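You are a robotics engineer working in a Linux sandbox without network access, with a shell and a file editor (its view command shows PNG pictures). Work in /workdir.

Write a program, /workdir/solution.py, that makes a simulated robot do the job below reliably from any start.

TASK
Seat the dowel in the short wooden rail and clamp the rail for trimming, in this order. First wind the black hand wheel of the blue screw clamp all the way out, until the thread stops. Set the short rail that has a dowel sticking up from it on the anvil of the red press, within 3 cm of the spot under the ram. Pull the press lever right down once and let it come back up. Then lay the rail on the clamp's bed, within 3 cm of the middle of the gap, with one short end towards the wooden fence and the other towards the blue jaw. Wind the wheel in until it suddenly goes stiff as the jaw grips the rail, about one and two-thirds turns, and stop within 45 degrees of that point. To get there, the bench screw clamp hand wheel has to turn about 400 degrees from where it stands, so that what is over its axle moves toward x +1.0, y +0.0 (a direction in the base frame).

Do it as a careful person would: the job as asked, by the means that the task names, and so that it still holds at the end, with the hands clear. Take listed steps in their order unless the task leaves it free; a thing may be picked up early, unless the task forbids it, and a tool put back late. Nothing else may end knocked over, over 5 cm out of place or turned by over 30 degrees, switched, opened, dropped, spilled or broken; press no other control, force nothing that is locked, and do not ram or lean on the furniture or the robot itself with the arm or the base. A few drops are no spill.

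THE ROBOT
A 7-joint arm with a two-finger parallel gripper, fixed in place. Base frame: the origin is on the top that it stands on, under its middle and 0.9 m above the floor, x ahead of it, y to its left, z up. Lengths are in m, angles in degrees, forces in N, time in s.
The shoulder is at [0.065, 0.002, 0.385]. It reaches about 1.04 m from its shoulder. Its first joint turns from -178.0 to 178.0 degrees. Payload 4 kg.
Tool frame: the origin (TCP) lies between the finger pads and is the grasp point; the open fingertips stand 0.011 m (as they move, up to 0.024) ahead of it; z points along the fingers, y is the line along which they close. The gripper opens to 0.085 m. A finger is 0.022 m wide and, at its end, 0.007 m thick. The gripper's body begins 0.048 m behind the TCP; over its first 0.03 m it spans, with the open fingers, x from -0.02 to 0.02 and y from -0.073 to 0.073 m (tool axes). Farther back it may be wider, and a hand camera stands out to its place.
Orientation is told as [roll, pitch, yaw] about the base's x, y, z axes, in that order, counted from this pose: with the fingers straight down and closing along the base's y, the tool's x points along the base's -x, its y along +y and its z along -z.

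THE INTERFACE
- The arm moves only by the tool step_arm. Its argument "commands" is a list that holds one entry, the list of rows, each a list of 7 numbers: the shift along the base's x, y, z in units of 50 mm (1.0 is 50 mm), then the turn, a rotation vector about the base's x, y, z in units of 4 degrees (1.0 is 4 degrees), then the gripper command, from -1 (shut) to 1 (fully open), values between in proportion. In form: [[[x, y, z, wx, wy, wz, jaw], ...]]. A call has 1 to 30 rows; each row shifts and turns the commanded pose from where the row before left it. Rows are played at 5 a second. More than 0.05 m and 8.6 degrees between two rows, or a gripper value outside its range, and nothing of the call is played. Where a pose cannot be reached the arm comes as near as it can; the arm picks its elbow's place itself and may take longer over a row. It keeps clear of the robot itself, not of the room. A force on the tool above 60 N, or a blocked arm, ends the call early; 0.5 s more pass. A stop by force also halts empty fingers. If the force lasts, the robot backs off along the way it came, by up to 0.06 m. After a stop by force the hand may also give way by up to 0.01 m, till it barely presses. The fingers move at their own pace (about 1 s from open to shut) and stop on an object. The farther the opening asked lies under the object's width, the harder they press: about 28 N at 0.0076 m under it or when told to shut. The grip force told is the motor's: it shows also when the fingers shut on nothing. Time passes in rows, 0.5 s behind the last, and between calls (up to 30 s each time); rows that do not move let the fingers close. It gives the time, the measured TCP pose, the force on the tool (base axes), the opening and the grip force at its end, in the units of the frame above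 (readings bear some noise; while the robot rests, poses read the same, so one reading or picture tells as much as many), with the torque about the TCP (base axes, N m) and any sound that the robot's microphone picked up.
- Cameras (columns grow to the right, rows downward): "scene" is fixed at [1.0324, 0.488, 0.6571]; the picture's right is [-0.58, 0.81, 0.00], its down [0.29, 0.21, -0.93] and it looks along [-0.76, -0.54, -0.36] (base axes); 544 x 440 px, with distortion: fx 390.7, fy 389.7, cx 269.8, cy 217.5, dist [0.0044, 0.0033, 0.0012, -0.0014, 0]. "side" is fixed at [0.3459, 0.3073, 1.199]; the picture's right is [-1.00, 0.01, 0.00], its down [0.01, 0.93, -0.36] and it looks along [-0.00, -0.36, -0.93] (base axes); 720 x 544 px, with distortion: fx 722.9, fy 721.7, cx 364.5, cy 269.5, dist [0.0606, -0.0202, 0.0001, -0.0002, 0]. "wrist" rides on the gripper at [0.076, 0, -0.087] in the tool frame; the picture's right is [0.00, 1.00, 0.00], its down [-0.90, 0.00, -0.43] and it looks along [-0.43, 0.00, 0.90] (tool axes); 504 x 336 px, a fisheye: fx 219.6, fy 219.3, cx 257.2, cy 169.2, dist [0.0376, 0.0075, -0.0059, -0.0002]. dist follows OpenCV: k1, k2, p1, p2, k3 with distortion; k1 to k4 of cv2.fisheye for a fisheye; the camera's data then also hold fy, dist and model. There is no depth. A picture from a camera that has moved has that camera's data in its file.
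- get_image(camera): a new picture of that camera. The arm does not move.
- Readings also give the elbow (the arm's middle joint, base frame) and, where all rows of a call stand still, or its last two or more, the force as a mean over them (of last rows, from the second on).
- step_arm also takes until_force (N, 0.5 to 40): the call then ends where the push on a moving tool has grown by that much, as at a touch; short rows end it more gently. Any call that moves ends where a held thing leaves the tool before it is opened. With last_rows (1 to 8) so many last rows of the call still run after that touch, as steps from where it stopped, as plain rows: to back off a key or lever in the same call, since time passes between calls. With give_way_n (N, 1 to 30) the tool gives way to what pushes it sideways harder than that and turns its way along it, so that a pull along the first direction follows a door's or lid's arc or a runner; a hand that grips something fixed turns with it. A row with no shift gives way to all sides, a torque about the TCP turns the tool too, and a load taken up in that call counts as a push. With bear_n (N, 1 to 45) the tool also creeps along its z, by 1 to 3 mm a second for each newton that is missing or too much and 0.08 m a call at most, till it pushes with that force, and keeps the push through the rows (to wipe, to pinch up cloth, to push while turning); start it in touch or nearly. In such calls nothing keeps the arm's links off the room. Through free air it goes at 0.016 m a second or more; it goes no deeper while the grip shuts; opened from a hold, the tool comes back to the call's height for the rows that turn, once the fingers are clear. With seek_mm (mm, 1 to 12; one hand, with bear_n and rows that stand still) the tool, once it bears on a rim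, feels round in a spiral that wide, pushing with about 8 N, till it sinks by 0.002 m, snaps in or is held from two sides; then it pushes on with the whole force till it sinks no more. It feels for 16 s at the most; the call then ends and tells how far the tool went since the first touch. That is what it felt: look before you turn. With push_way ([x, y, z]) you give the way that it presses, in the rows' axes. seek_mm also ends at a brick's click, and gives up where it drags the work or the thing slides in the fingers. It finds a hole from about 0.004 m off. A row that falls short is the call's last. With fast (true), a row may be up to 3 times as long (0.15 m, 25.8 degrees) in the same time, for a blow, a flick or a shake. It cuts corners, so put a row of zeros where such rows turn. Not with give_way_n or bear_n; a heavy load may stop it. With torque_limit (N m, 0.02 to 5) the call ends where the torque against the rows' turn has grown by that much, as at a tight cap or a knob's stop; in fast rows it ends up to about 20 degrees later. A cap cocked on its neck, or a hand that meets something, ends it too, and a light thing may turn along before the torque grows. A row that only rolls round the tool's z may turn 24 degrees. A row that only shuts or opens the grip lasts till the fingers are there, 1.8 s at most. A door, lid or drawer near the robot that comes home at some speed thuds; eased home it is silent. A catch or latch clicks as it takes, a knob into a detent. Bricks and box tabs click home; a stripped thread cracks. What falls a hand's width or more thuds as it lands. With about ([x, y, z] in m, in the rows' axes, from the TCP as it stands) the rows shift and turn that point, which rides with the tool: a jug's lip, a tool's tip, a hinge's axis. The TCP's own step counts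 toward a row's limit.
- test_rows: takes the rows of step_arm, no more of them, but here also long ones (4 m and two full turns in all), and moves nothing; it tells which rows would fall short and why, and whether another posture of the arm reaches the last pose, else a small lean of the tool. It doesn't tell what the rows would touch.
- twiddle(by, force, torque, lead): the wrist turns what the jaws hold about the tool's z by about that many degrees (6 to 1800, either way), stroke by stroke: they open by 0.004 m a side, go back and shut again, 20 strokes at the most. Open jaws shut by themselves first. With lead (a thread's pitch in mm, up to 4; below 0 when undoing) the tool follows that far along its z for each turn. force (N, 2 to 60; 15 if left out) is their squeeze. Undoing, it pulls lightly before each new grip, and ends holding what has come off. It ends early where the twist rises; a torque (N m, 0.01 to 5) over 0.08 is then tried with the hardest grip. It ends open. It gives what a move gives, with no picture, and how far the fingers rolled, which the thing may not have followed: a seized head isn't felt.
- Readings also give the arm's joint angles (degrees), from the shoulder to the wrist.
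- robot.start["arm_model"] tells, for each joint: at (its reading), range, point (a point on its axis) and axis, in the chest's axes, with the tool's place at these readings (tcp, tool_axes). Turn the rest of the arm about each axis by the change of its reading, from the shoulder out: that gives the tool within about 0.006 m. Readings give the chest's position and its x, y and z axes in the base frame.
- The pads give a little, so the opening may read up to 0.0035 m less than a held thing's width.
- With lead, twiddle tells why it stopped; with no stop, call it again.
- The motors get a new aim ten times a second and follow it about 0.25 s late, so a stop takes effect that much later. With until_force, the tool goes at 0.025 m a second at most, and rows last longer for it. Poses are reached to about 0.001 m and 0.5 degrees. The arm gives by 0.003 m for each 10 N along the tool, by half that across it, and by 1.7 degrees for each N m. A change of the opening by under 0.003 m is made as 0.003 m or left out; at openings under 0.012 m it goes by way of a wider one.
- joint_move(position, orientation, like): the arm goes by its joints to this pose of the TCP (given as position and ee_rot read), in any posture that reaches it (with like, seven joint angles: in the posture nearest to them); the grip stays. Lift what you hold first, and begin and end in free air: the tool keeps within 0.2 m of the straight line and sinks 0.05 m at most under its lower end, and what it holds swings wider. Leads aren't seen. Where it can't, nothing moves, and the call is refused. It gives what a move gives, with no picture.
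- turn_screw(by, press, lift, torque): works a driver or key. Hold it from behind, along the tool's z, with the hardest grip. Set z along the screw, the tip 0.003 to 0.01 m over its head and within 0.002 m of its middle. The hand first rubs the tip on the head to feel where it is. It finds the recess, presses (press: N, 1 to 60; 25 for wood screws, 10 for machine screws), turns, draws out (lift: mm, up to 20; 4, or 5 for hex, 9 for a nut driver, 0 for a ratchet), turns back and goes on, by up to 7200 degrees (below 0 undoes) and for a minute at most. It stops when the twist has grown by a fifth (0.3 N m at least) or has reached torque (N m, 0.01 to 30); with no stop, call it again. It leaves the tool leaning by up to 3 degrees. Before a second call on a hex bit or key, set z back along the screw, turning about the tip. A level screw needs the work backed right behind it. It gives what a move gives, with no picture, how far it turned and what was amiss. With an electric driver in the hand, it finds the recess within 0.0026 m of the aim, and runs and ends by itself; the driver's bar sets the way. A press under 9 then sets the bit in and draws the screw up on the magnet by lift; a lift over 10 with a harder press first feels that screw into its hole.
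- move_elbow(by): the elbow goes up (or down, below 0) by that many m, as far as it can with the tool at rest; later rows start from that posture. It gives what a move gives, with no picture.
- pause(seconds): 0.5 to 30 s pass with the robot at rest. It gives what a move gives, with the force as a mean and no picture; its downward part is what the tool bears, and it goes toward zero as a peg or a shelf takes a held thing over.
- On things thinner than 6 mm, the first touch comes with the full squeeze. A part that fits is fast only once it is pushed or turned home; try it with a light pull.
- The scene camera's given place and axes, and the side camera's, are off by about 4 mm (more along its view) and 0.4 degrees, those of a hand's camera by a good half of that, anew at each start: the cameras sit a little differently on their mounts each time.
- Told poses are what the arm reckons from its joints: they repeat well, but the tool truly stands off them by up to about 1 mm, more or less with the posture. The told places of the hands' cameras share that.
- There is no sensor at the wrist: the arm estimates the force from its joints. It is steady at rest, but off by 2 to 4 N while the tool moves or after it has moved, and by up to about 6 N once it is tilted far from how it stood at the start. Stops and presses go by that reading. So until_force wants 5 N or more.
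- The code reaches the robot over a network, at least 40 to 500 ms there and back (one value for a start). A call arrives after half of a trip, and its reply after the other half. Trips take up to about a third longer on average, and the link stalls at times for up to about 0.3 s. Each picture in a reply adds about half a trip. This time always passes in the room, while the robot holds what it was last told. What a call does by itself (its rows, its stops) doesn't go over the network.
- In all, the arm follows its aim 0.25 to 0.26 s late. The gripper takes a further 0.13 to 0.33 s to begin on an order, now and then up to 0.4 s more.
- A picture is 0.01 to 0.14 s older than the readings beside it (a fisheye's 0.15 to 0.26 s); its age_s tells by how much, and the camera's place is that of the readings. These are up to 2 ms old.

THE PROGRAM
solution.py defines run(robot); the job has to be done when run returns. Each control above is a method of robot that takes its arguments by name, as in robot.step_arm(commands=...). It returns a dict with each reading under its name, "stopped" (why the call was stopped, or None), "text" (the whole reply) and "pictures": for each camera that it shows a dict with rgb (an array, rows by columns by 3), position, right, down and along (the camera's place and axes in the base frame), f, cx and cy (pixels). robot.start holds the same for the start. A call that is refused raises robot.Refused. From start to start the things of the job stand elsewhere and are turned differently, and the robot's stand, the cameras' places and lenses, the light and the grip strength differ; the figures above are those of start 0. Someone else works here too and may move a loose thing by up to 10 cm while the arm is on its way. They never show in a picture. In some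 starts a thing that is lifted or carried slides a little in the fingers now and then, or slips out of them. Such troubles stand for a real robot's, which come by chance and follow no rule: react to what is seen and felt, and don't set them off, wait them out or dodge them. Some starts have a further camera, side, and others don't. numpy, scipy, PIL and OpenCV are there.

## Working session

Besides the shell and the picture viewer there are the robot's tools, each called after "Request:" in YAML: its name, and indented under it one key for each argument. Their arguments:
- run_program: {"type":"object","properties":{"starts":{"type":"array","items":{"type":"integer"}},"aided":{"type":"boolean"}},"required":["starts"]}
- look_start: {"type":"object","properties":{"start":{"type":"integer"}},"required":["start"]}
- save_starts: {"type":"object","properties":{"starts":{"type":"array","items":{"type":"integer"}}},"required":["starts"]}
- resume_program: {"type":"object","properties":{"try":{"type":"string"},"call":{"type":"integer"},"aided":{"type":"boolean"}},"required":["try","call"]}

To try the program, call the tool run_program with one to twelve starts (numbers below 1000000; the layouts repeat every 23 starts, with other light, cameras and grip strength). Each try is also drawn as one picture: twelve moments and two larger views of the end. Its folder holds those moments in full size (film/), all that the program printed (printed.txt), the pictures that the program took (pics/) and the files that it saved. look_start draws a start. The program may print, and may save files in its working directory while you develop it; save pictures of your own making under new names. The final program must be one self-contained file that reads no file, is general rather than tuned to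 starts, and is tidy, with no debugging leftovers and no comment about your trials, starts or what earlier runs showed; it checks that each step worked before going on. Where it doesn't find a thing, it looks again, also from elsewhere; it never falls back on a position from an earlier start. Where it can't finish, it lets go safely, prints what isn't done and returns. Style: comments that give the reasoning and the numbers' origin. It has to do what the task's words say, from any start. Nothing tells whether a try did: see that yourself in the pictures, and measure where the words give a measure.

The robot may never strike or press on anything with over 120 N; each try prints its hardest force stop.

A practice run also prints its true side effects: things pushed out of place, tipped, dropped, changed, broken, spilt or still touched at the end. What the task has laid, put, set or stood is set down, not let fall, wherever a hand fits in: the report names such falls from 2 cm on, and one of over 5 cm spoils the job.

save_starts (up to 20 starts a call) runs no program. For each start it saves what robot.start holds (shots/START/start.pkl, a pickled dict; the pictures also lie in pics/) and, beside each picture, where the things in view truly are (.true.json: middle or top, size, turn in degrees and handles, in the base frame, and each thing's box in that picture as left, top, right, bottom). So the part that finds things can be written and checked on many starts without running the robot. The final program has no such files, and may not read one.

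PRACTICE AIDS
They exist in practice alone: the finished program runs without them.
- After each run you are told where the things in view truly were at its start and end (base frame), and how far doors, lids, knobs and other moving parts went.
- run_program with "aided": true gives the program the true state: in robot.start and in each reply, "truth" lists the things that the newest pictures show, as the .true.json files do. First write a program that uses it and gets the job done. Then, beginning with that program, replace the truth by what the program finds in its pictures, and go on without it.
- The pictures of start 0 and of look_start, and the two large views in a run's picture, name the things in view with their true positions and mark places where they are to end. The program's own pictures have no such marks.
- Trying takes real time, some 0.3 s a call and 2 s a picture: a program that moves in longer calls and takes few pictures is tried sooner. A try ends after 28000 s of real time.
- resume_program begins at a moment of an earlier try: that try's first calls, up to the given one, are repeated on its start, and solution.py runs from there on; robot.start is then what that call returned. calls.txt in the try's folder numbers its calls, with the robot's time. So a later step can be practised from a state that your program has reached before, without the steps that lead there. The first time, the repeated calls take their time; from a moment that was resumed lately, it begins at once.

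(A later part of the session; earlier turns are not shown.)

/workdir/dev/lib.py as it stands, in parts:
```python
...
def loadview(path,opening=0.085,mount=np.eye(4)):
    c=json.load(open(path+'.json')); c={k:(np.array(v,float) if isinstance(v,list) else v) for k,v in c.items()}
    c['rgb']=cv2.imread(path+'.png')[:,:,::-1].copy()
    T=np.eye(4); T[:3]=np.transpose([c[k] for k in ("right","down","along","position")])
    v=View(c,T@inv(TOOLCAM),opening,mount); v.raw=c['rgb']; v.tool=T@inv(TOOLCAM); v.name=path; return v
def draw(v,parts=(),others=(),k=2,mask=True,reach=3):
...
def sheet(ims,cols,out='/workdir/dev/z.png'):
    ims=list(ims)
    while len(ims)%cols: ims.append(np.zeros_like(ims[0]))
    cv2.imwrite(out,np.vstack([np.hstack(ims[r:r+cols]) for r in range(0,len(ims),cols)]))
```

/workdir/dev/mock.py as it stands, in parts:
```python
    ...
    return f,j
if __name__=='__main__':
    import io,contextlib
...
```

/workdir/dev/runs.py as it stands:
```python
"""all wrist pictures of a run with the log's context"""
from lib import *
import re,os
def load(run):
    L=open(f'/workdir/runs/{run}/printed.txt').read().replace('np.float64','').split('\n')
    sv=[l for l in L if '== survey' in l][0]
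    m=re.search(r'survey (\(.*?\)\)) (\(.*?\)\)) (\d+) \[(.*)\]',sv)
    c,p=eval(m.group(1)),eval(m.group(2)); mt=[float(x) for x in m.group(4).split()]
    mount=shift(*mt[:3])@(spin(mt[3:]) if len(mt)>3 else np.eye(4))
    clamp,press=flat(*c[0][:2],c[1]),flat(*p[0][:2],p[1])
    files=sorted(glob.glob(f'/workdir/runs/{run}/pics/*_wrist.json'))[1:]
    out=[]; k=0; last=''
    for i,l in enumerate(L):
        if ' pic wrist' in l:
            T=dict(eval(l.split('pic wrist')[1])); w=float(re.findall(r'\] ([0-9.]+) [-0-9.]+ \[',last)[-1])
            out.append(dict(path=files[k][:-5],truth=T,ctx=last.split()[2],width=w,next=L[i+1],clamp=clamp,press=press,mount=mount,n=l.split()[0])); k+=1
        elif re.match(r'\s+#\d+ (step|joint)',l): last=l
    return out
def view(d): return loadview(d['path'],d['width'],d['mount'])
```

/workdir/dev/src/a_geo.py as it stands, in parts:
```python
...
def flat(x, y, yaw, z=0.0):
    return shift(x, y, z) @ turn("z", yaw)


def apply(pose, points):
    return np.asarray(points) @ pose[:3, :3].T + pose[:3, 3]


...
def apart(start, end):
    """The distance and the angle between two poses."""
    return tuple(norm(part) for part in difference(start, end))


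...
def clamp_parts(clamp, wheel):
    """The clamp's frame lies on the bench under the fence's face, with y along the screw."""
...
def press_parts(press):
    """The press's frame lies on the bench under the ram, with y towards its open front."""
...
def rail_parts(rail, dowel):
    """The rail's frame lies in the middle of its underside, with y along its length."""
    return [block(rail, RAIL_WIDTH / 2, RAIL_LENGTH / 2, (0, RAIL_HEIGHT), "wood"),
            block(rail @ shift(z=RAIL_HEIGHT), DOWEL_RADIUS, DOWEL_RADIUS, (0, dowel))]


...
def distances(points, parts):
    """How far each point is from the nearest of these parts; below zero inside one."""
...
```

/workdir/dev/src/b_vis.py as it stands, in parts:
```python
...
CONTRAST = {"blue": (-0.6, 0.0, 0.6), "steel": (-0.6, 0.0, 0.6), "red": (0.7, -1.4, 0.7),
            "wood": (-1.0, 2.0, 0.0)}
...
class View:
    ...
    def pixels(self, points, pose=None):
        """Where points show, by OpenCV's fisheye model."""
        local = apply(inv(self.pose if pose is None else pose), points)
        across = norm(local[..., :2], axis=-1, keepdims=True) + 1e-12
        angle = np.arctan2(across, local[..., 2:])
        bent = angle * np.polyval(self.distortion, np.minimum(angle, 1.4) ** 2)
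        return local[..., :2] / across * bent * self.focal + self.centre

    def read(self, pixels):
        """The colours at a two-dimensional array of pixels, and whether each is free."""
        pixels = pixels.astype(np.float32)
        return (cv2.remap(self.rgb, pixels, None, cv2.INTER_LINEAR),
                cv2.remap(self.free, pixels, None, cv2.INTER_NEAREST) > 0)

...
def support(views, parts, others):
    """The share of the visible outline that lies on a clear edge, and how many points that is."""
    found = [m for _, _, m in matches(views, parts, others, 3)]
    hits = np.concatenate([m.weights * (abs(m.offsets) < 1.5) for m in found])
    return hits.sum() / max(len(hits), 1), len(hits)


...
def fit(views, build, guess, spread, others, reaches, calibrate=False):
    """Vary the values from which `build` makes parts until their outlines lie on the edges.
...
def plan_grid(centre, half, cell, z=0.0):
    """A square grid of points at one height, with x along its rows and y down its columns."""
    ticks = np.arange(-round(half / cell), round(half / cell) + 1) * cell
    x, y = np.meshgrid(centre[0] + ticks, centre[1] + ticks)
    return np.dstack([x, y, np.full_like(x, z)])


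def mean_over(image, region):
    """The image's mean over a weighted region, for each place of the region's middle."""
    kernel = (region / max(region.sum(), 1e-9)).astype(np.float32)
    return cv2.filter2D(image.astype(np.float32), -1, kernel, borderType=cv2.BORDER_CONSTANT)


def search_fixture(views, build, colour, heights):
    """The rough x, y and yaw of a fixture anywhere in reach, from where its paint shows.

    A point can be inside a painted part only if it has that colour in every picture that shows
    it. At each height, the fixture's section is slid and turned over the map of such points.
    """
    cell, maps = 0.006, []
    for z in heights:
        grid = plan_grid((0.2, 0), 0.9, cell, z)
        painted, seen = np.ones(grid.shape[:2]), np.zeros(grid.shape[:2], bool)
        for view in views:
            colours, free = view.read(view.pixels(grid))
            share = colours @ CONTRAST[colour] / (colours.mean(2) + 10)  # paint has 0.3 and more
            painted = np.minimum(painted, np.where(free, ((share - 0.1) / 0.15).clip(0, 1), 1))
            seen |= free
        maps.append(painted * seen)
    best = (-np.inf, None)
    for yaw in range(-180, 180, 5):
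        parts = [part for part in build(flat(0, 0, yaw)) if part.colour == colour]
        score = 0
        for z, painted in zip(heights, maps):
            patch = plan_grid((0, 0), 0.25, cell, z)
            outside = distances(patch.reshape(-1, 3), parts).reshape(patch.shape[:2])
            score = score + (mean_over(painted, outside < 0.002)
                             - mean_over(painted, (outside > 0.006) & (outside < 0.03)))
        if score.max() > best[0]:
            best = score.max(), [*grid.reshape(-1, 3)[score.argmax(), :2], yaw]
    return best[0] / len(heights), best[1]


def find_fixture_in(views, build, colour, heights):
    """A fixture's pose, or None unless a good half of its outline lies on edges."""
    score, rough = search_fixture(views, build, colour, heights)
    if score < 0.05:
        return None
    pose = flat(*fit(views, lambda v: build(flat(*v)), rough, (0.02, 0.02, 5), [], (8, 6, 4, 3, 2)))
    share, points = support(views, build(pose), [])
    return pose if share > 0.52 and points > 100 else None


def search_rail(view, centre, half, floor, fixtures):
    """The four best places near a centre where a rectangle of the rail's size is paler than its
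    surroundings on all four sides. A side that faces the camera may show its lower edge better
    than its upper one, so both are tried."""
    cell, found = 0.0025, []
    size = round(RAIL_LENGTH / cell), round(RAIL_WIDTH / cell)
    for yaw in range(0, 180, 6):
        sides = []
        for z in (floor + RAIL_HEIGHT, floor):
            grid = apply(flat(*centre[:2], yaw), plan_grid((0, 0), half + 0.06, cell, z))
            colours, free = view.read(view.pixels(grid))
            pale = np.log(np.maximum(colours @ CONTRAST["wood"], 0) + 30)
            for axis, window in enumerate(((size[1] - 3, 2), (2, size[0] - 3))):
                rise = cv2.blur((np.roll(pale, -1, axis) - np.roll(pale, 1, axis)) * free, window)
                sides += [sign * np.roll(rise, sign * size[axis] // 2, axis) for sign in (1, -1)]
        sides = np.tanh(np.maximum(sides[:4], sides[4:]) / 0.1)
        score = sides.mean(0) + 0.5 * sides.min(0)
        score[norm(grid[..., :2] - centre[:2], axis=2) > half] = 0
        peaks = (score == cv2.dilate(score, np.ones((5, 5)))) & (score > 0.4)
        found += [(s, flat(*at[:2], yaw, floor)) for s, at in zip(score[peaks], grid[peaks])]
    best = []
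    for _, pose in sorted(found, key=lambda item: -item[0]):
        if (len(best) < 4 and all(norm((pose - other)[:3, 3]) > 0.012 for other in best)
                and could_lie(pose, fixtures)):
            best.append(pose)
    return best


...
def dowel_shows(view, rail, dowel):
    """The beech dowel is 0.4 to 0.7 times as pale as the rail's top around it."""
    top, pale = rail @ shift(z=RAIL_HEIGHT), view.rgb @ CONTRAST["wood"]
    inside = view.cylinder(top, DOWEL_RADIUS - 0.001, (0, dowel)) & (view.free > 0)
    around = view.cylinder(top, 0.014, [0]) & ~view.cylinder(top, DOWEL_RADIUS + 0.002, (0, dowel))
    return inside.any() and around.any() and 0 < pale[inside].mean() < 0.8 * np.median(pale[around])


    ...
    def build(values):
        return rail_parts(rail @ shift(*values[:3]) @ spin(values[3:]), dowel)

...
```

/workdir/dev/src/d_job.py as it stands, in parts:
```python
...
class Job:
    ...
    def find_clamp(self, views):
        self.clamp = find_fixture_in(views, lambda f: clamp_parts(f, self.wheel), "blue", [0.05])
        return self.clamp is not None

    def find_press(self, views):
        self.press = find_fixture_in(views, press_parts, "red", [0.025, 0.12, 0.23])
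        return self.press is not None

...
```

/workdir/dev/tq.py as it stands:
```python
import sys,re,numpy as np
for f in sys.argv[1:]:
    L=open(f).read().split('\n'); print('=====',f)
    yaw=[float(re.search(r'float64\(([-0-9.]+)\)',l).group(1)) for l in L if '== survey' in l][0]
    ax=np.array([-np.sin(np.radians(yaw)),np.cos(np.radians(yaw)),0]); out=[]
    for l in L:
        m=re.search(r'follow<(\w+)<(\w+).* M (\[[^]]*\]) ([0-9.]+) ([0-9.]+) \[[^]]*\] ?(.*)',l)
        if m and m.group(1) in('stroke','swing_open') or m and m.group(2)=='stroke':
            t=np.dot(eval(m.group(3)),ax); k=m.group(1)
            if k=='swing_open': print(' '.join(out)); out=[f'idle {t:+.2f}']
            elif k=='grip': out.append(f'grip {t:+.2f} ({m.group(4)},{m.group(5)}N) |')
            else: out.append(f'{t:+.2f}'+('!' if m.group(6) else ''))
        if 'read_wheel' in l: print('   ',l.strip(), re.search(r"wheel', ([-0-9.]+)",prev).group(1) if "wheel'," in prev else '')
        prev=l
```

View /workdir/dev/z.png

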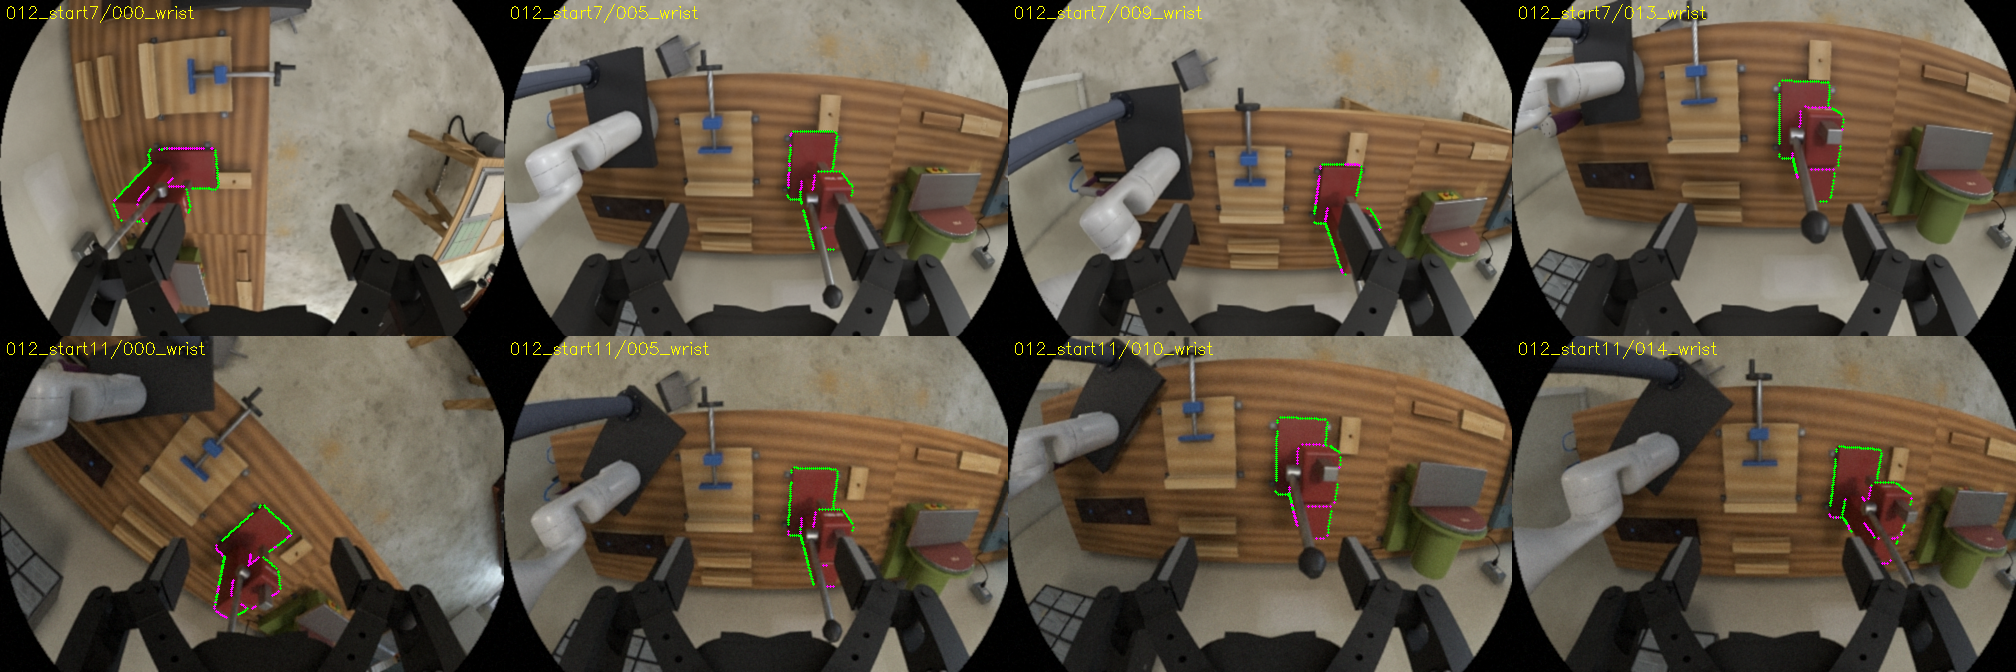

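```bash
cd /workdir/dev && python3 - <<'E'
p='src/b_vis.py'; s=open(p).read()
a=s.index("def search_fixture("); b=s.index("def search_rail(")
s=s[:a]+'''def search_fixture(views, build, colour, heights):
    """Rough guesses at a fixture's x, y and yaw, anywhere in reach, from where its paint shows.

    A point can be inside a painted part only if it has that colour in every picture that shows
    it. At each height, the fixture's section is slid and turned over the map of such points.
    That tells the yaw poorly, so the best guess from each 30 of yaw is given.
    """
    cell, maps = 0.006, []
    for z in heights:
        grid = plan_grid((0.2, 0), 0.9, cell, z)
        painted, seen = np.ones(grid.shape[:2]), np.zeros(grid.shape[:2], bool)
        for view in views:
            colours, free = view.read(view.pixels(grid))
            share = colours @ CONTRAST[colour] / (colours.mean(2) + 10)  # paint has 0.3 and more
            painted = np.minimum(painted, np.where(free, ((share - 0.1) / 0.15).clip(0, 1), 1))
            seen |= free
        maps.append(painted * seen)

    def best_at(yaw):
        parts = [part for part in build(flat(0, 0, yaw)) if part.colour == colour]
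        score = 0
        for z, painted in zip(heights, maps):
            patch = plan_grid((0, 0), 0.25, cell, z)
            outside = distances(patch.reshape(-1, 3), parts).reshape(patch.shape[:2])
            score = score + (mean_over(painted, outside < 0.002)
                             - mean_over(painted, (outside > 0.006) & (outside < 0.03)))
        return score.max() / len(heights), [*grid.reshape(-1, 3)[score.argmax(), :2], yaw]

    sectors = [max(map(best_at, range(yaw, yaw + 30, 5))) for yaw in range(-180, 180, 30)]
    return [guess for score, guess in sectors if score > max(0.05, max(sectors)[0] / 2)]


def find_fixture_in(views, build, colour, heights):
    """A fixture's pose, or None unless a good half of its outline lies on edges."""
    best, found = 0.52, None
    for guess in search_fixture(views, build, colour, heights):
        pose = flat(*fit(views, lambda values: build(flat(*values)), guess, (0.02, 0.02, 5), [],
                         (12, 8, 6, 4, 3, 2)))
        share, points = support(views, build(pose), [])
        if share > best and points > 100:
            best, found = share, pose
    return found


'''+s[b:]
open(p,'w').write(s)
E
cat > t13.py <<'E'
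from lib import *
import sys,time,pickle,re
from multiprocessing import Pool
cv2.setNumThreads(1)
def one(V,build,col,hs,true):
    t=time.time(); G=search_fixture(V,build,col,hs); R=[]
    for g in G:
        p=flat(*fit(V, lambda v: build(flat(*v)), g, (0.02, 0.02, 5), [], (12, 8, 6, 4, 3, 2)))
        R.append((support(V,build(p),[]),apart(p,true),g))
    good=[r for r in R if r[1][0]<.012 and r[1][1]<2.5]; bad=[r for r in R if not(r[1][0]<.012 and r[1][1]<2.5)]
    b=max(good,default=None,key=lambda r:r[0][0])
    return f"{col} n={len(G)} good={len(good)} {'' if b is None else (round(b[0][0],2),b[0][1],round(b[1][0]*1000,1),round(b[1][1],1))} bad={max([round(r[0][0],2) for r in bad],default=0)} t={time.time()-t:.1f}".replace('np.float64','')
def truth(s):
    T=json.load(open(f'/workdir/shots/{s%23}/pics/000_scene.true.json')) if False else None
YAW={**{k:0 for k in (0,1,7,8,12,21)},9:-45,13:-45}
def frames(s):
    y=YAW.get(s%23,45)
    return {0:(flat(.3,-.22,0),flat(.6,-.12,0)),45:(flat(.3677,.0562,45),flat(.509,.339,45)),-45:(flat(.0566,-.3677,-45),flat(.3394,-.509,-45))}[y]
def dorun(d):
    s=int(d.split('start')[-1]); c,p=frames(s)
    fs=sorted(glob.glob(d+'/pics/*_wrist.json')); V=[loadview(f[:-5]) for f in fs[:2]]
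    o=d.split('/')[-1]+' '+one(V[:1],lambda f: clamp_parts(f,400),'blue',[.05],c)
    if len(V)>1: o+=' | '+one(V,press_parts,'red',[.025,.12,.23],p)
    return o
def doshot(s):
    c,p=frames(s); f=glob.glob(f'/workdir/shots/{s}/pics/*_wrist.json')[0]; V=[loadview(f[:-5])]
    return f'{s} '+one(V,lambda f: clamp_parts(f,400),'blue',[.05],c)+' | '+one(V,press_parts,'red',[.025,.12,.23],p)
if __name__=='__main__':
    with Pool(4) as P:
        if sys.argv[1]=='shots': R=P.map(doshot,range(40))
        else: R=P.map(dorun,sorted(glob.glob('/workdir/runs/'+sys.argv[1])))
    print('\n'.join(R))
E
nproc; ls ../shots/0 ../shots/0/pics; export OMP_NUM_THREADS=1; time python3 t13.py '01*'
```

```text
2
../shots/0:
pics
start.pkl

../shots/0/pics:
000_scene.json
000_scene.png
000_scene.true.json
000_side.json
000_side.png
000_side.true.json
000_wrist.json
000_wrist.png
000_wrist.true.json
010_start10 blue n=12 good=3 ((0.88), 338, (5.6), (0.3)) bad=0.32 t=3.4 | red n=12 good=2 ((0.78), 329, (6.9), (0.8)) bad=0.41 t=6.4
010_start4 blue n=12 good=3 ((0.85), 325, (2.7), (0.1)) bad=0.36 t=3.1 | red n=12 good=2 ((0.77), 333, (1.4), (0.6)) bad=0.35 t=5.9
010_start8 blue n=9 good=2 ((0.88), 352, (7.1), (0.1)) bad=0.28 t=3.1 | red n=12 good=2 ((0.76), 316, (0.6), (0.5)) bad=0.34 t=6.0
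010_start9 blue n=7 good=3 ((0.91), 285, (2.0), (0.0)) bad=0.31 t=2.6 | red n=12 good=2 ((0.8), 330, (4.6), (0.3)) bad=0.4 t=6.5
011_start1 blue n=12 good=2 ((0.9), 349, (3.6), (0.0)) bad=0.23 t=3.3 | red n=12 good=3 ((0.72), 350, (1.5), (0.4)) bad=0.35 t=6.6
011_start3 blue n=8 good=3 ((0.89), 348, (3.0), (0.2)) bad=0.36 t=2.3 | red n=12 good=2 ((0.85), 339, (6.0), (0.1)) bad=0.39 t=6.4
012_start11 blue n=7 good=3 ((0.94), 388, (3.5), (0.1)) bad=0.31 t=2.6 | red n=12 good=0  bad=0.41 t=6.8
012_start12 blue n=10 good=2 ((0.9), 350, (2.7), (0.2)) bad=0.24 t=2.7 | red n=12 good=3 ((0.76), 344, (1.6), (0.3)) bad=0.33 t=6.0
012_start3 blue n=8 good=3 ((0.89), 348, (3.0), (0.2)) bad=0.36 t=2.3 | red n=12 good=2 ((0.85), 339, (6.0), (0.0)) bad=0.4 t=6.2
012_start5 blue n=10 good=3 ((0.86), 347, (1.9), (0.3)) bad=0.39 t=2.6 | red n=12 good=2 ((0.79), 335, (1.2), (0.5)) bad=0.4 t=6.2
012_start6 blue n=12 good=3 ((0.81), 316, (3.8), (0.1)) bad=0.39 t=3.2 | red n=12 good=2 ((0.77), 332, (5.6), (1.2)) bad=0.36 t=6.1
012_start7 blue n=7 good=3 ((0.93), 388, (1.2), (0.1)) bad=0.42 t=2.3 | red n=12 good=2 ((0.88), 312, (3.7), (0.0)) bad=0.4 t=6.2
real	0m28.556s
user	0m52.590s
sys	0m0.362s
```

```bash
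cd /workdir/dev && cat > t14.py <<'E'
from lib import *
ims=[]
for run,press in (('012_start7',flat(.6,-.12,0)),('012_start11',flat(.509,.339,45)),('012_start6',flat(.509,.339,45))):
    fs=sorted(glob.glob(f'/workdir/runs/{run}/pics/*_wrist.json')); V=[loadview(f[:-5]) for f in fs[:2]]
    for z in (.025,.12,.23):
        grid=apply(press,plan_grid((0,0),.4,.002,z)); painted,seen=np.ones(grid.shape[:2]),np.zeros(grid.shape[:2],bool)
        for view in V:
            colours, free = view.read(view.pixels(grid))
            share = colours @ CONTRAST['red'] / (colours.mean(2) + 10)
            painted = np.minimum(painted, np.where(free, ((share - 0.1) / 0.15).clip(0, 1), 1)); seen|=free
        im=np.dstack([255*painted*seen]*3).astype(np.uint8); im[~seen]=(80,0,0)
        d=distances(grid.reshape(-1,3),[p for p in press_parts(press) if p.colour]).reshape(grid.shape[:2]); im[abs(d)<.001]=(0,0,255); ims.append(im)
    v=V[1]; sh=v.rgb@CONTRAST['red']/(v.rgb.mean(2)+10); ims.append(cv2.resize(np.dstack([(sh*400).clip(0,255).astype(np.uint8)]*3),(401,401)))
sheet(ims,4)
E
python3 t14.py
```

```text
(no output)
```

View /workdir/dev/z.png

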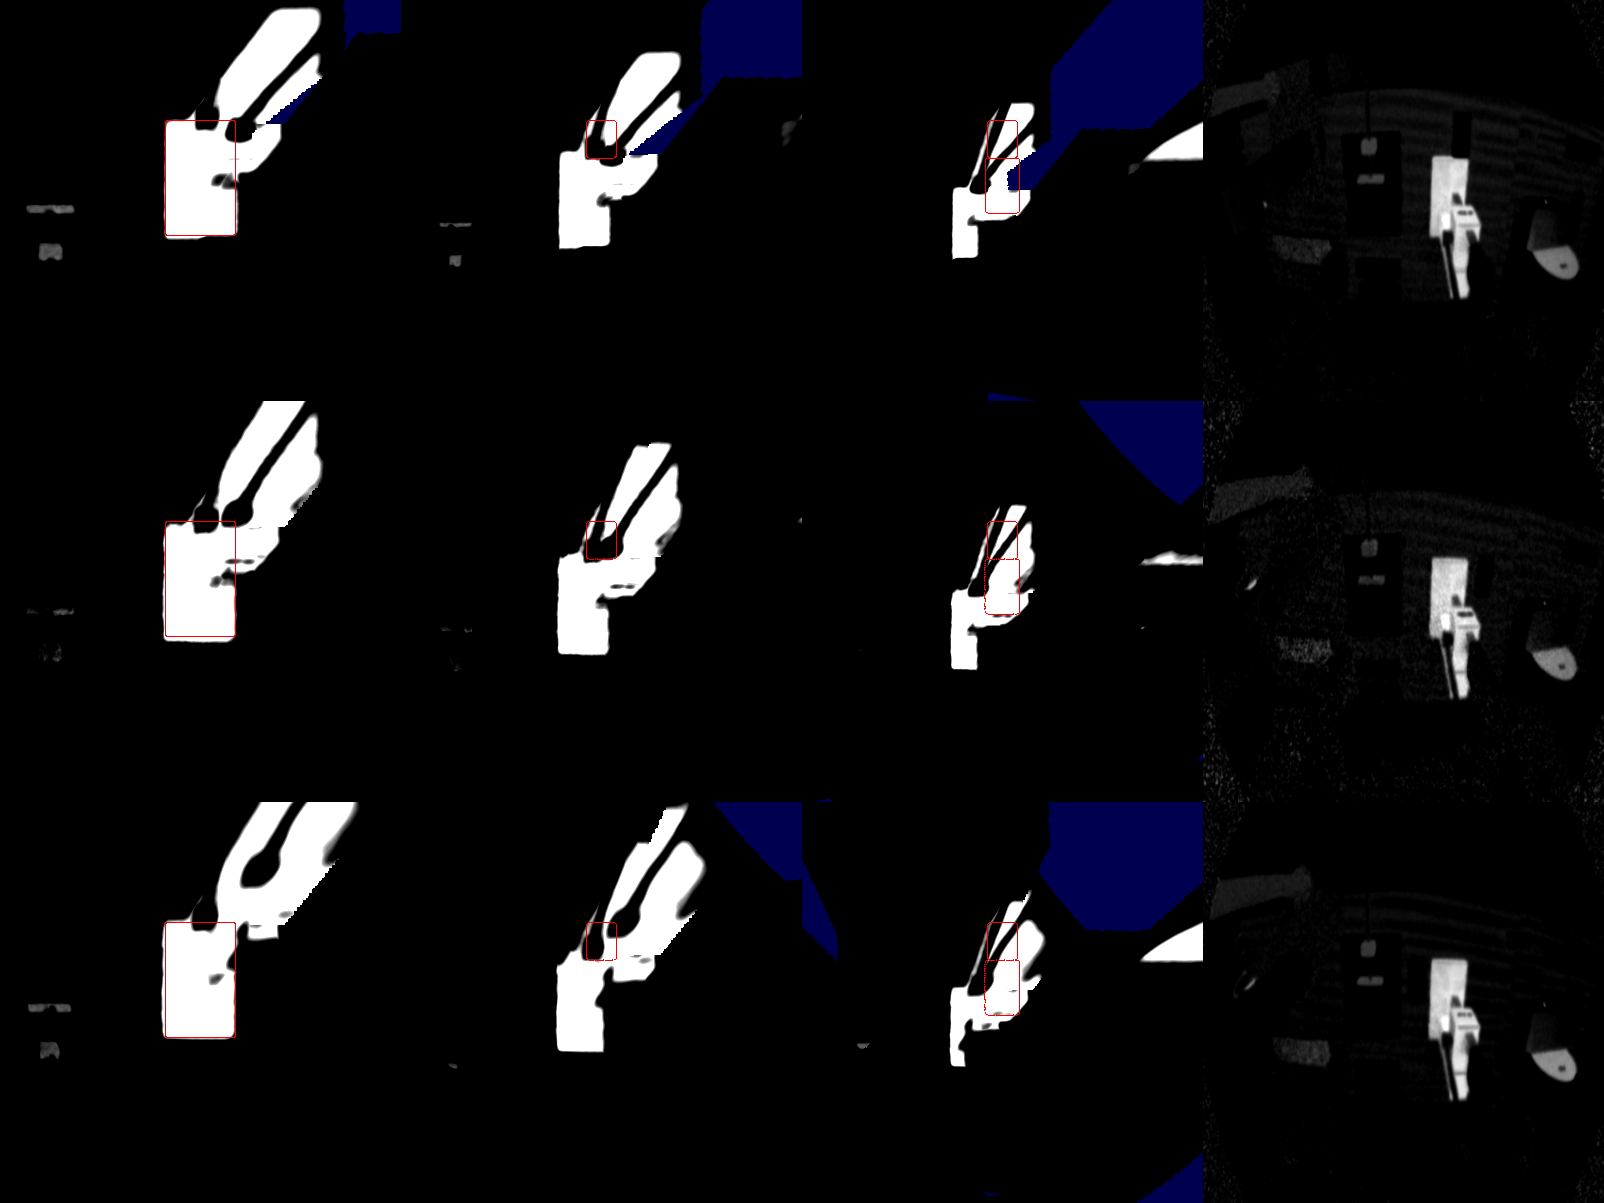

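```bash
cd /workdir/dev && python3 - <<'E'
p='src/b_vis.py'; s=open(p).read()
a=s.index("def search_fixture("); b=s.index("def search_rail(")
s=s[:a]+'''def search_fixture(views, build, colour, height):
    """Rough guesses at a fixture's x, y and yaw, anywhere in reach, from where its paint shows.

    A point can be inside a painted part only if it has that colour in every picture that shows
    it. The fixture's section at one height is slid and turned over the map of such points. That
    cannot tell front from back, so the best guess from each 30 of yaw is given.
    """
    cell = 0.006
    grid, patch = plan_grid((0.2, 0), 0.9, cell, height), plan_grid((0, 0), 0.25, cell, height)
    painted, seen = np.ones(grid.shape[:2]), np.zeros(grid.shape[:2], bool)
    for view in views:
        colours, free = view.read(view.pixels(grid))
        share = colours @ CONTRAST[colour] / (colours.mean(2) + 10)  # paint has 0.3 and more
        painted = np.minimum(painted, np.where(free, ((share - 0.1) / 0.15).clip(0, 1), 1))
        seen |= free

    def best_at(yaw):
        parts = [part for part in build(flat(0, 0, yaw)) if part.colour == colour]
        outside = distances(patch.reshape(-1, 3), parts).reshape(patch.shape[:2])
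        score = (mean_over(painted * seen, outside < 0.002)
                 - mean_over(painted * seen, (outside > 0.006) & (outside < 0.03)))
        return score.max(), [*grid.reshape(-1, 3)[score.argmax(), :2], yaw]

    sectors = [max(map(best_at, range(yaw, yaw + 30, 5))) for yaw in range(-180, 180, 30)]
    return [guess for score, guess in sectors if score > max(0.05, 0.7 * max(sectors)[0])]


def find_fixture_in(views, build, colour, height):
    """A fixture's pose, or None. A true fit has 0.7 to 0.9 of its outline on edges, and a false
    one 0.45 at most."""
    best, found = 0.55, None
    for guess in search_fixture(views, build, colour, height):
        pose = flat(*fit(views, lambda values: build(flat(*values)), guess, (0.02, 0.02, 5), [],
                         (12, 8, 6, 4, 3, 2)))
        share, points = support(views, build(pose), [])
        if share > best and points > 100:
            best, found = share, pose
    return found


'''+s[b:]
open(p,'w').write(s)
p='src/d_job.py'; s=open(p).read()
s=s.replace('"blue", [0.05])','"blue", 0.05)').replace('"red", [0.025, 0.12, 0.23])','"red", 0.025)')
open(p,'w').write(s)
s=open('t13.py').read().replace('[.05]','.05').replace('[.025,.12,.23]','.025').replace('Pool(4)','Pool(2)'); open('t13.py','w').write(s)
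E
export OMP_NUM_THREADS=1; time python3 t13.py '01*'; python3 t13.py shots
```

```text
010_start10 blue n=3 good=3 ((0.88), 338, (5.6), (0.3)) bad=0 t=0.9 | red n=6 good=3 ((0.78), 329, (6.8), (0.7)) bad=0.41 t=1.2
010_start4 blue n=3 good=3 ((0.85), 325, (2.7), (0.1)) bad=0 t=0.8 | red n=8 good=2 ((0.78), 335, (1.2), (0.5)) bad=0.36 t=1.3
010_start8 blue n=2 good=2 ((0.88), 352, (7.1), (0.1)) bad=0 t=0.7 | red n=8 good=3 ((0.77), 316, (0.5), (0.4)) bad=0.33 t=1.4
010_start9 blue n=2 good=2 ((0.91), 285, (2.0), (0.0)) bad=0 t=0.9 | red n=10 good=2 ((0.8), 330, (4.7), (0.3)) bad=0.4 t=1.6
011_start1 blue n=3 good=2 ((0.9), 349, (3.6), (0.0)) bad=0.13 t=0.7 | red n=8 good=3 ((0.72), 349, (1.4), (0.3)) bad=0.37 t=1.3
011_start3 blue n=3 good=3 ((0.89), 348, (3.0), (0.2)) bad=0 t=0.8 | red n=6 good=3 ((0.85), 339, (6.1), (0.0)) bad=0.4 t=1.2
012_start11 blue n=2 good=2 ((0.94), 388, (3.5), (0.1)) bad=0 t=0.8 | red n=6 good=3 ((0.81), 321, (2.9), (1.6)) bad=0.41 t=1.2
012_start12 blue n=2 good=2 ((0.9), 350, (2.7), (0.2)) bad=0 t=0.9 | red n=10 good=4 ((0.77), 346, (1.4), (0.1)) bad=0.33 t=1.5
012_start3 blue n=3 good=3 ((0.89), 348, (3.0), (0.2)) bad=0 t=0.8 | red n=6 good=3 ((0.86), 338, (6.1), (0.1)) bad=0.4 t=1.1
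012_start5 blue n=3 good=3 ((0.86), 347, (1.9), (0.3)) bad=0 t=0.8 | red n=10 good=3 ((0.79), 336, (1.1), (0.5)) bad=0.4 t=1.5
012_start6 blue n=3 good=3 ((0.81), 316, (3.8), (0.1)) bad=0 t=0.8 | red n=6 good=3 ((0.77), 333, (5.6), (1.0)) bad=0.37 t=1.1
012_start7 blue n=2 good=2 ((0.93), 388, (1.2), (0.1)) bad=0 t=0.7 | red n=6 good=2 ((0.88), 312, (3.8), (0.0)) bad=0.4 t=1.1
0 blue n=2 good=2 ((0.93), 356, (5.4), (0.2)) bad=0 t=0.7 | red n=4 good=2 ((0.78), 157, (7.0), (0.2)) bad=0.36 t=0.8
1 blue n=3 good=2 ((0.9), 349, (3.6), (0.0)) bad=0.13 t=0.7 | red n=4 good=2 ((0.66), 198, (5.0), (0.7)) bad=0.32 t=0.7
2 blue n=3 good=3 ((0.86), 350, (2.6), (0.2)) bad=0 t=0.7 | red n=10 good=3 ((0.82), 173, (2.9), (1.4)) bad=0.38 t=1.0
3 blue n=3 good=3 ((0.89), 348, (3.0), (0.2)) bad=0 t=0.8 | red n=6 good=3 ((0.85), 184, (7.3), (0.1)) bad=0.4 t=0.8
4 blue n=3 good=3 ((0.85), 325, (2.7), (0.1)) bad=0 t=0.8 | red n=10 good=2 ((0.69), 185, (1.1), (0.2)) bad=0.36 t=1.1
5 blue n=3 good=3 ((0.86), 347, (2.0), (0.4)) bad=0 t=0.8 | red n=10 good=3 ((0.72), 187, (1.2), (0.2)) bad=0.39 t=1.0
6 blue n=3 good=3 ((0.81), 316, (3.8), (0.1)) bad=0 t=0.8 | red n=6 good=3 ((0.76), 186, (7.4), (1.1)) bad=0.36 t=0.8
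7 blue n=2 good=2 ((0.93), 388, (1.2), (0.1)) bad=0 t=0.7 | red n=6 good=2 ((0.75), 156, (7.1), (1.1)) bad=0.38 t=0.9
8 blue n=2 good=2 ((0.88), 352, (7.1), (0.1)) bad=0 t=0.7 | red n=12 good=2 ((0.74), 163, (2.0), (0.6)) bad=0.4 t=1.2
9 blue n=2 good=2 ((0.91), 285, (2.0), (0.0)) bad=0 t=0.6 | red n=8 good=3 ((0.79), 176, (3.5), (0.2)) bad=0.38 t=0.9
10 blue n=3 good=3 ((0.88), 338, (5.6), (0.3)) bad=0 t=0.8 | red n=6 good=3 ((0.81), 182, (7.4), (0.8)) bad=0.39 t=0.8
11 blue n=2 good=2 ((0.94), 388, (3.5), (0.1)) bad=0 t=0.7 | red n=6 good=3 ((0.73), 175, (4.7), (2.1)) bad=0.45 t=0.9
12 blue n=2 good=2 ((0.9), 350, (2.7), (0.2)) bad=0 t=0.7 | red n=4 good=2 ((0.77), 196, (4.2), (1.0)) bad=0.33 t=0.8
13 blue n=2 good=2 ((0.93), 282, (4.6), (0.2)) bad=0 t=0.7 | red n=6 good=3 ((0.74), 175, (5.4), (1.6)) bad=0.36 t=0.9
14 blue n=3 good=3 ((0.96), 335, (1.1), (0.0)) bad=0 t=0.8 | red n=11 good=2 ((0.84), 178, (1.9), (0.4)) bad=0.38 t=1.1
15 blue n=2 good=2 ((0.95), 388, (4.6), (0.0)) bad=0 t=0.6 | red n=6 good=3 ((0.86), 175, (6.3), (0.6)) bad=0.39 t=0.9
16 blue n=2 good=2 ((0.94), 389, (4.6), (0.2)) bad=0 t=0.7 | red n=6 good=2 ((0.76), 174, (6.2), (2.4)) bad=0.76 t=0.8
17 blue n=3 good=3 ((0.76), 331, (4.8), (0.1)) bad=0 t=0.8 | red n=6 good=3 ((0.76), 180, (4.0), (1.7)) bad=0.36 t=0.8
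18 blue n=2 good=2 ((0.89), 385, (1.4), (0.0)) bad=0 t=0.7 | red n=6 good=3 ((0.79), 177, (1.7), (1.4)) bad=0.38 t=1.0
19 blue n=3 good=3 ((0.75), 339, (0.6), (0.1)) bad=0 t=0.8 | red n=9 good=2 ((0.73), 180, (6.4), (0.0)) bad=0.44 t=1.0
20 blue n=3 good=3 ((0.86), 350, (3.1), (0.0)) bad=0 t=0.9 | red n=10 good=3 ((0.8), 170, (3.8), (0.9)) bad=0.37 t=1.4
21 blue n=2 good=2 ((0.87), 354, (2.9), (0.1)) bad=0 t=0.8 | red n=12 good=2 ((0.69), 177, (2.1), (0.3)) bad=0.37 t=1.3
22 blue n=3 good=3 ((0.87), 331, (5.2), (0.1)) bad=0 t=0.8 | red n=6 good=3 ((0.8), 183, (3.8), (1.3)) bad=0.38 t=1.0
23 blue n=3 good=2 ((0.86), 350, (6.8), (0.1)) bad=0.23 t=0.8 | red n=8 good=2 ((0.62), 195, (5.4), (0.2)) bad=0.41 t=1.0
24 blue n=2 good=2 ((0.96), 388, (4.3), (0.4)) bad=0 t=0.8 | red n=6 good=2 ((0.69), 154, (4.6), (0.8)) bad=0.42 t=1.0
25 blue n=3 good=3 ((0.86), 350, (3.9), (0.4)) bad=0 t=0.7 | red n=10 good=3 ((0.8), 167, (4.9), (1.3)) bad=0.37 t=1.0
26 blue n=3 good=3 ((0.91), 350, (0.6), (0.1)) bad=0 t=0.7 | red n=10 good=3 ((0.74), 180, (2.2), (0.9)) bad=0.39 t=1.1
27 blue n=3 good=3 ((0.91), 364, (3.5), (0.4)) bad=0 t=0.7 | red n=6 good=3 ((0.77), 175, (5.1), (1.6)) bad=0.4 t=0.8
28 blue n=3 good=3 ((0.84), 355, (1.5), (0.1)) bad=0 t=0.7 | red n=10 good=2 ((0.82), 177, (4.5), (0.2)) bad=0.41 t=1.0
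29 blue n=3 good=3 ((0.86), 316, (2.9), (0.1)) bad=0 t=0.7 | red n=6 good=3 ((0.75), 184, (5.3), (0.7)) bad=0.38 t=0.8
30 blue n=2 good=2 ((0.95), 388, (5.9), (0.2)) bad=0 t=0.7 | red n=4 good=2 ((0.77), 149, (6.4), (0.1)) bad=0.42 t=0.7
31 blue n=2 good=2 ((0.88), 355, (3.3), (0.2)) bad=0 t=0.7 | red n=10 good=2 ((0.71), 173, (4.6), (0.3)) bad=0.37 t=1.0
32 blue n=2 good=2 ((0.9), 287, (2.7), (0.0)) bad=0 t=0.8 | red n=6 good=3 ((0.73), 173, (0.6), (1.3)) bad=0.38 t=1.0
33 blue n=2 good=2 ((0.97), 388, (3.4), (0.1)) bad=0 t=0.7 | red n=6 good=3 ((0.83), 175, (6.2), (0.2)) bad=0.37 t=0.8
34 blue n=3 good=3 ((0.91), 348, (2.1), (0.1)) bad=0 t=0.7 | red n=6 good=3 ((0.72), 175, (2.7), (0.5)) bad=0.37 t=0.8
35 blue n=2 good=2 ((0.79), 385, (3.6), (0.0)) bad=0 t=0.7 | red n=6 good=3 ((0.77), 141, (2.1), (0.5)) bad=0.49 t=0.8
36 blue n=3 good=3 ((0.96), 247, (6.3), (0.1)) bad=0 t=0.8 | red n=12 good=2 ((0.67), 177, (8.0), (0.2)) bad=0.42 t=1.1
37 blue n=2 good=2 ((0.96), 388, (3.6), (0.1)) bad=0 t=0.8 | red n=6 good=3 ((0.82), 176, (2.2), (1.0)) bad=0.39 t=0.9
38 blue n=3 good=3 ((0.85), 384, (3.6), (0.1)) bad=0 t=0.8 | red n=4 good=2 ((0.74), 177, (0.8), (1.6)) bad=0.38 t=0.9
39 blue n=3 good=3 ((0.93), 388, (6.2), (0.5)) bad=0 t=0.7 | red n=6 good=3 ((0.75), 175, (8.4), (1.1)) bad=0.42 t=0.8
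real	0m13.142s
user	0m24.040s
sys	0m0.210s
```

```bash
cd /workdir/dev && cat > t15.py <<'E'
from runs import *
import sys
ims=[]
for run in sys.argv[1:]:
  D=[d for d in load(run) if 'see_rail' in d['next'] and d['truth'].get(' hand wheel',0)>590]
  for d in D:
    v=view(d); fx=clamp_parts(d['clamp'],d['truth'].get(' hand wheel',0))+press_parts(d['press'])
    c,y=d['truth']['arted dowel'][:2]; P=flat(c[0],c[1],y-90,c[2]-.015)
    P2=P@flat(*fit([v],lambda q: rail_parts(P@flat(*q),.006),(0,0,0),(.01,.01,5),fx,(6,4,2,2)))
    print(run,d['n'],d['next'][:22],np.round(support([v],rail_parts(P2,.006),fx),2),np.round(1000*(inv(P)@P2)[:2,3],1),dowel_shows(v,P2,.006))
    im=draw(v,rail_parts(P2,.006),fx,k=3); u=(v.pixels(apply(P2,(0,0,.03)))*3).astype(int); im=cv2.copyMakeBorder(im,300,300,300,300,0); ims.append(im[u[1]+300-240:u[1]+300+240,u[0]+300-240:u[0]+300+240])
sheet(ims,4)
E
python3 t15.py 012_start3 012_start12 012_start5 012_start6; for s in 3 5 6 12; do echo == $s; grep -c 'see_rail False' ../runs/012_start$s/printed.txt; done; python3 tq.py ../runs/012_start{3,5,6,12}/printed.txt | grep -B1 read_wheel | grep -v '^--'
```

```text
012_start3 #222   == see_rail False ([ [ 0.9 41. ] [-0.   1.5] True
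012_start3 #225   == see_rail False ([ [ 1. 39.] [-0.1 -0.2] True
012_start3 #229   == see_rail True ([0 [ 0.97 41.  ] [0.1 0.9] True
012_start12 #249   == see_rail False ([ [ 0.77 41.  ] [1.8 1. ] True
012_start12 #252   == see_rail False ([ [ 0.95 39.  ] [1.8 1.5] True
012_start12 #256   == see_rail True ([0 [ 0.94 41.  ] [2.  1.7] True
012_start5 #273   == see_rail True ([0 [ 0.88 41.  ] [-0.2  1.3] True
012_start6 #241   == see_rail True ([0 [ 0.86 41.  ] [-0.  0.] True
== 3
2
== 5
0
== 6
0
== 12
2
===== ../runs/012_start3/printed.txt
    == read_wheel 402 counted 422 400.0
idle -0.11 grip +0.01 (0.0715,23.0N) | -0.09 -0.09 -0.06 +0.06 +0.18 -1.05 -0.51 -0.34 -1.10 -1.36
    == read_wheel 2 counted -16 0.0
    == read_wheel 4 counted 2 0.0
idle -0.07 grip -0.01 (0.0695,22.1N) | -0.22 -0.01 +0.26 -0.18 +0.34 +0.43 +1.03 +1.20 +1.31
    == read_wheel 600 counted 616 603.9
===== ../runs/012_start5/printed.txt
    == read_wheel 401 counted 423 400.0
idle +0.23 grip +0.25 (0.0716,26.7N) | +0.22 +0.15 +0.20 +0.17 +0.17 -0.98 -0.62 -0.35 -0.98 -0.16! +0.06! +0.21! +0.23! +0.35! +0.31! +0.15! +0.04! -0.01! +0.08! -0.04! -0.98 -0.76 -0.71
    == read_wheel 4 counted -32 0.0
    == read_wheel 4 counted 4 0.0
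idle +0.10 grip +0.28 (0.0695,26.9N) | +0.37 +0.27 +0.28 +0.30 +0.39 +0.61 +1.07 +1.90
    == read_wheel 600 counted 612 603.9
===== ../runs/012_start6/printed.txt
    == read_wheel 401 counted 425 400.0
idle +0.17 grip +0.12 (0.0715,39.7N) | +0.01 -0.11 +0.01 -0.16 -0.06 -0.05! -0.03! -0.12! -1.27
    == read_wheel 4 counted -2 0.0
    == read_wheel 2 counted 4 0.0
idle -0.04 grip -0.10 (0.07,40.1N) | -0.07 +0.01 +0.15 -0.30 +0.28 +0.76 +0.79 +0.32! +0.66! -0.21! +0.03! +0.53! +0.04! +0.91! +2.38
    == read_wheel 604 counted 612 604.7
===== ../runs/012_start12/printed.txt
    == read_wheel 401 counted 411 400.0
idle -0.44 grip -0.47 (0.0716,29.1N) | -0.41 -0.30 -0.27 -0.28 -0.26 -0.18! -0.18! -0.54! -1.37 -1.05 -1.20 -1.94
    == read_wheel 4 counted -16 0.0
    == read_wheel 4 counted 4 0.0
idle -0.19 grip -0.01 (0.0712,29.5N) | +0.08 +0.13 +0.25 +0.24 +0.85 +0.73 +0.94 +1.57
    == read_wheel 600 counted 612 604.0
```

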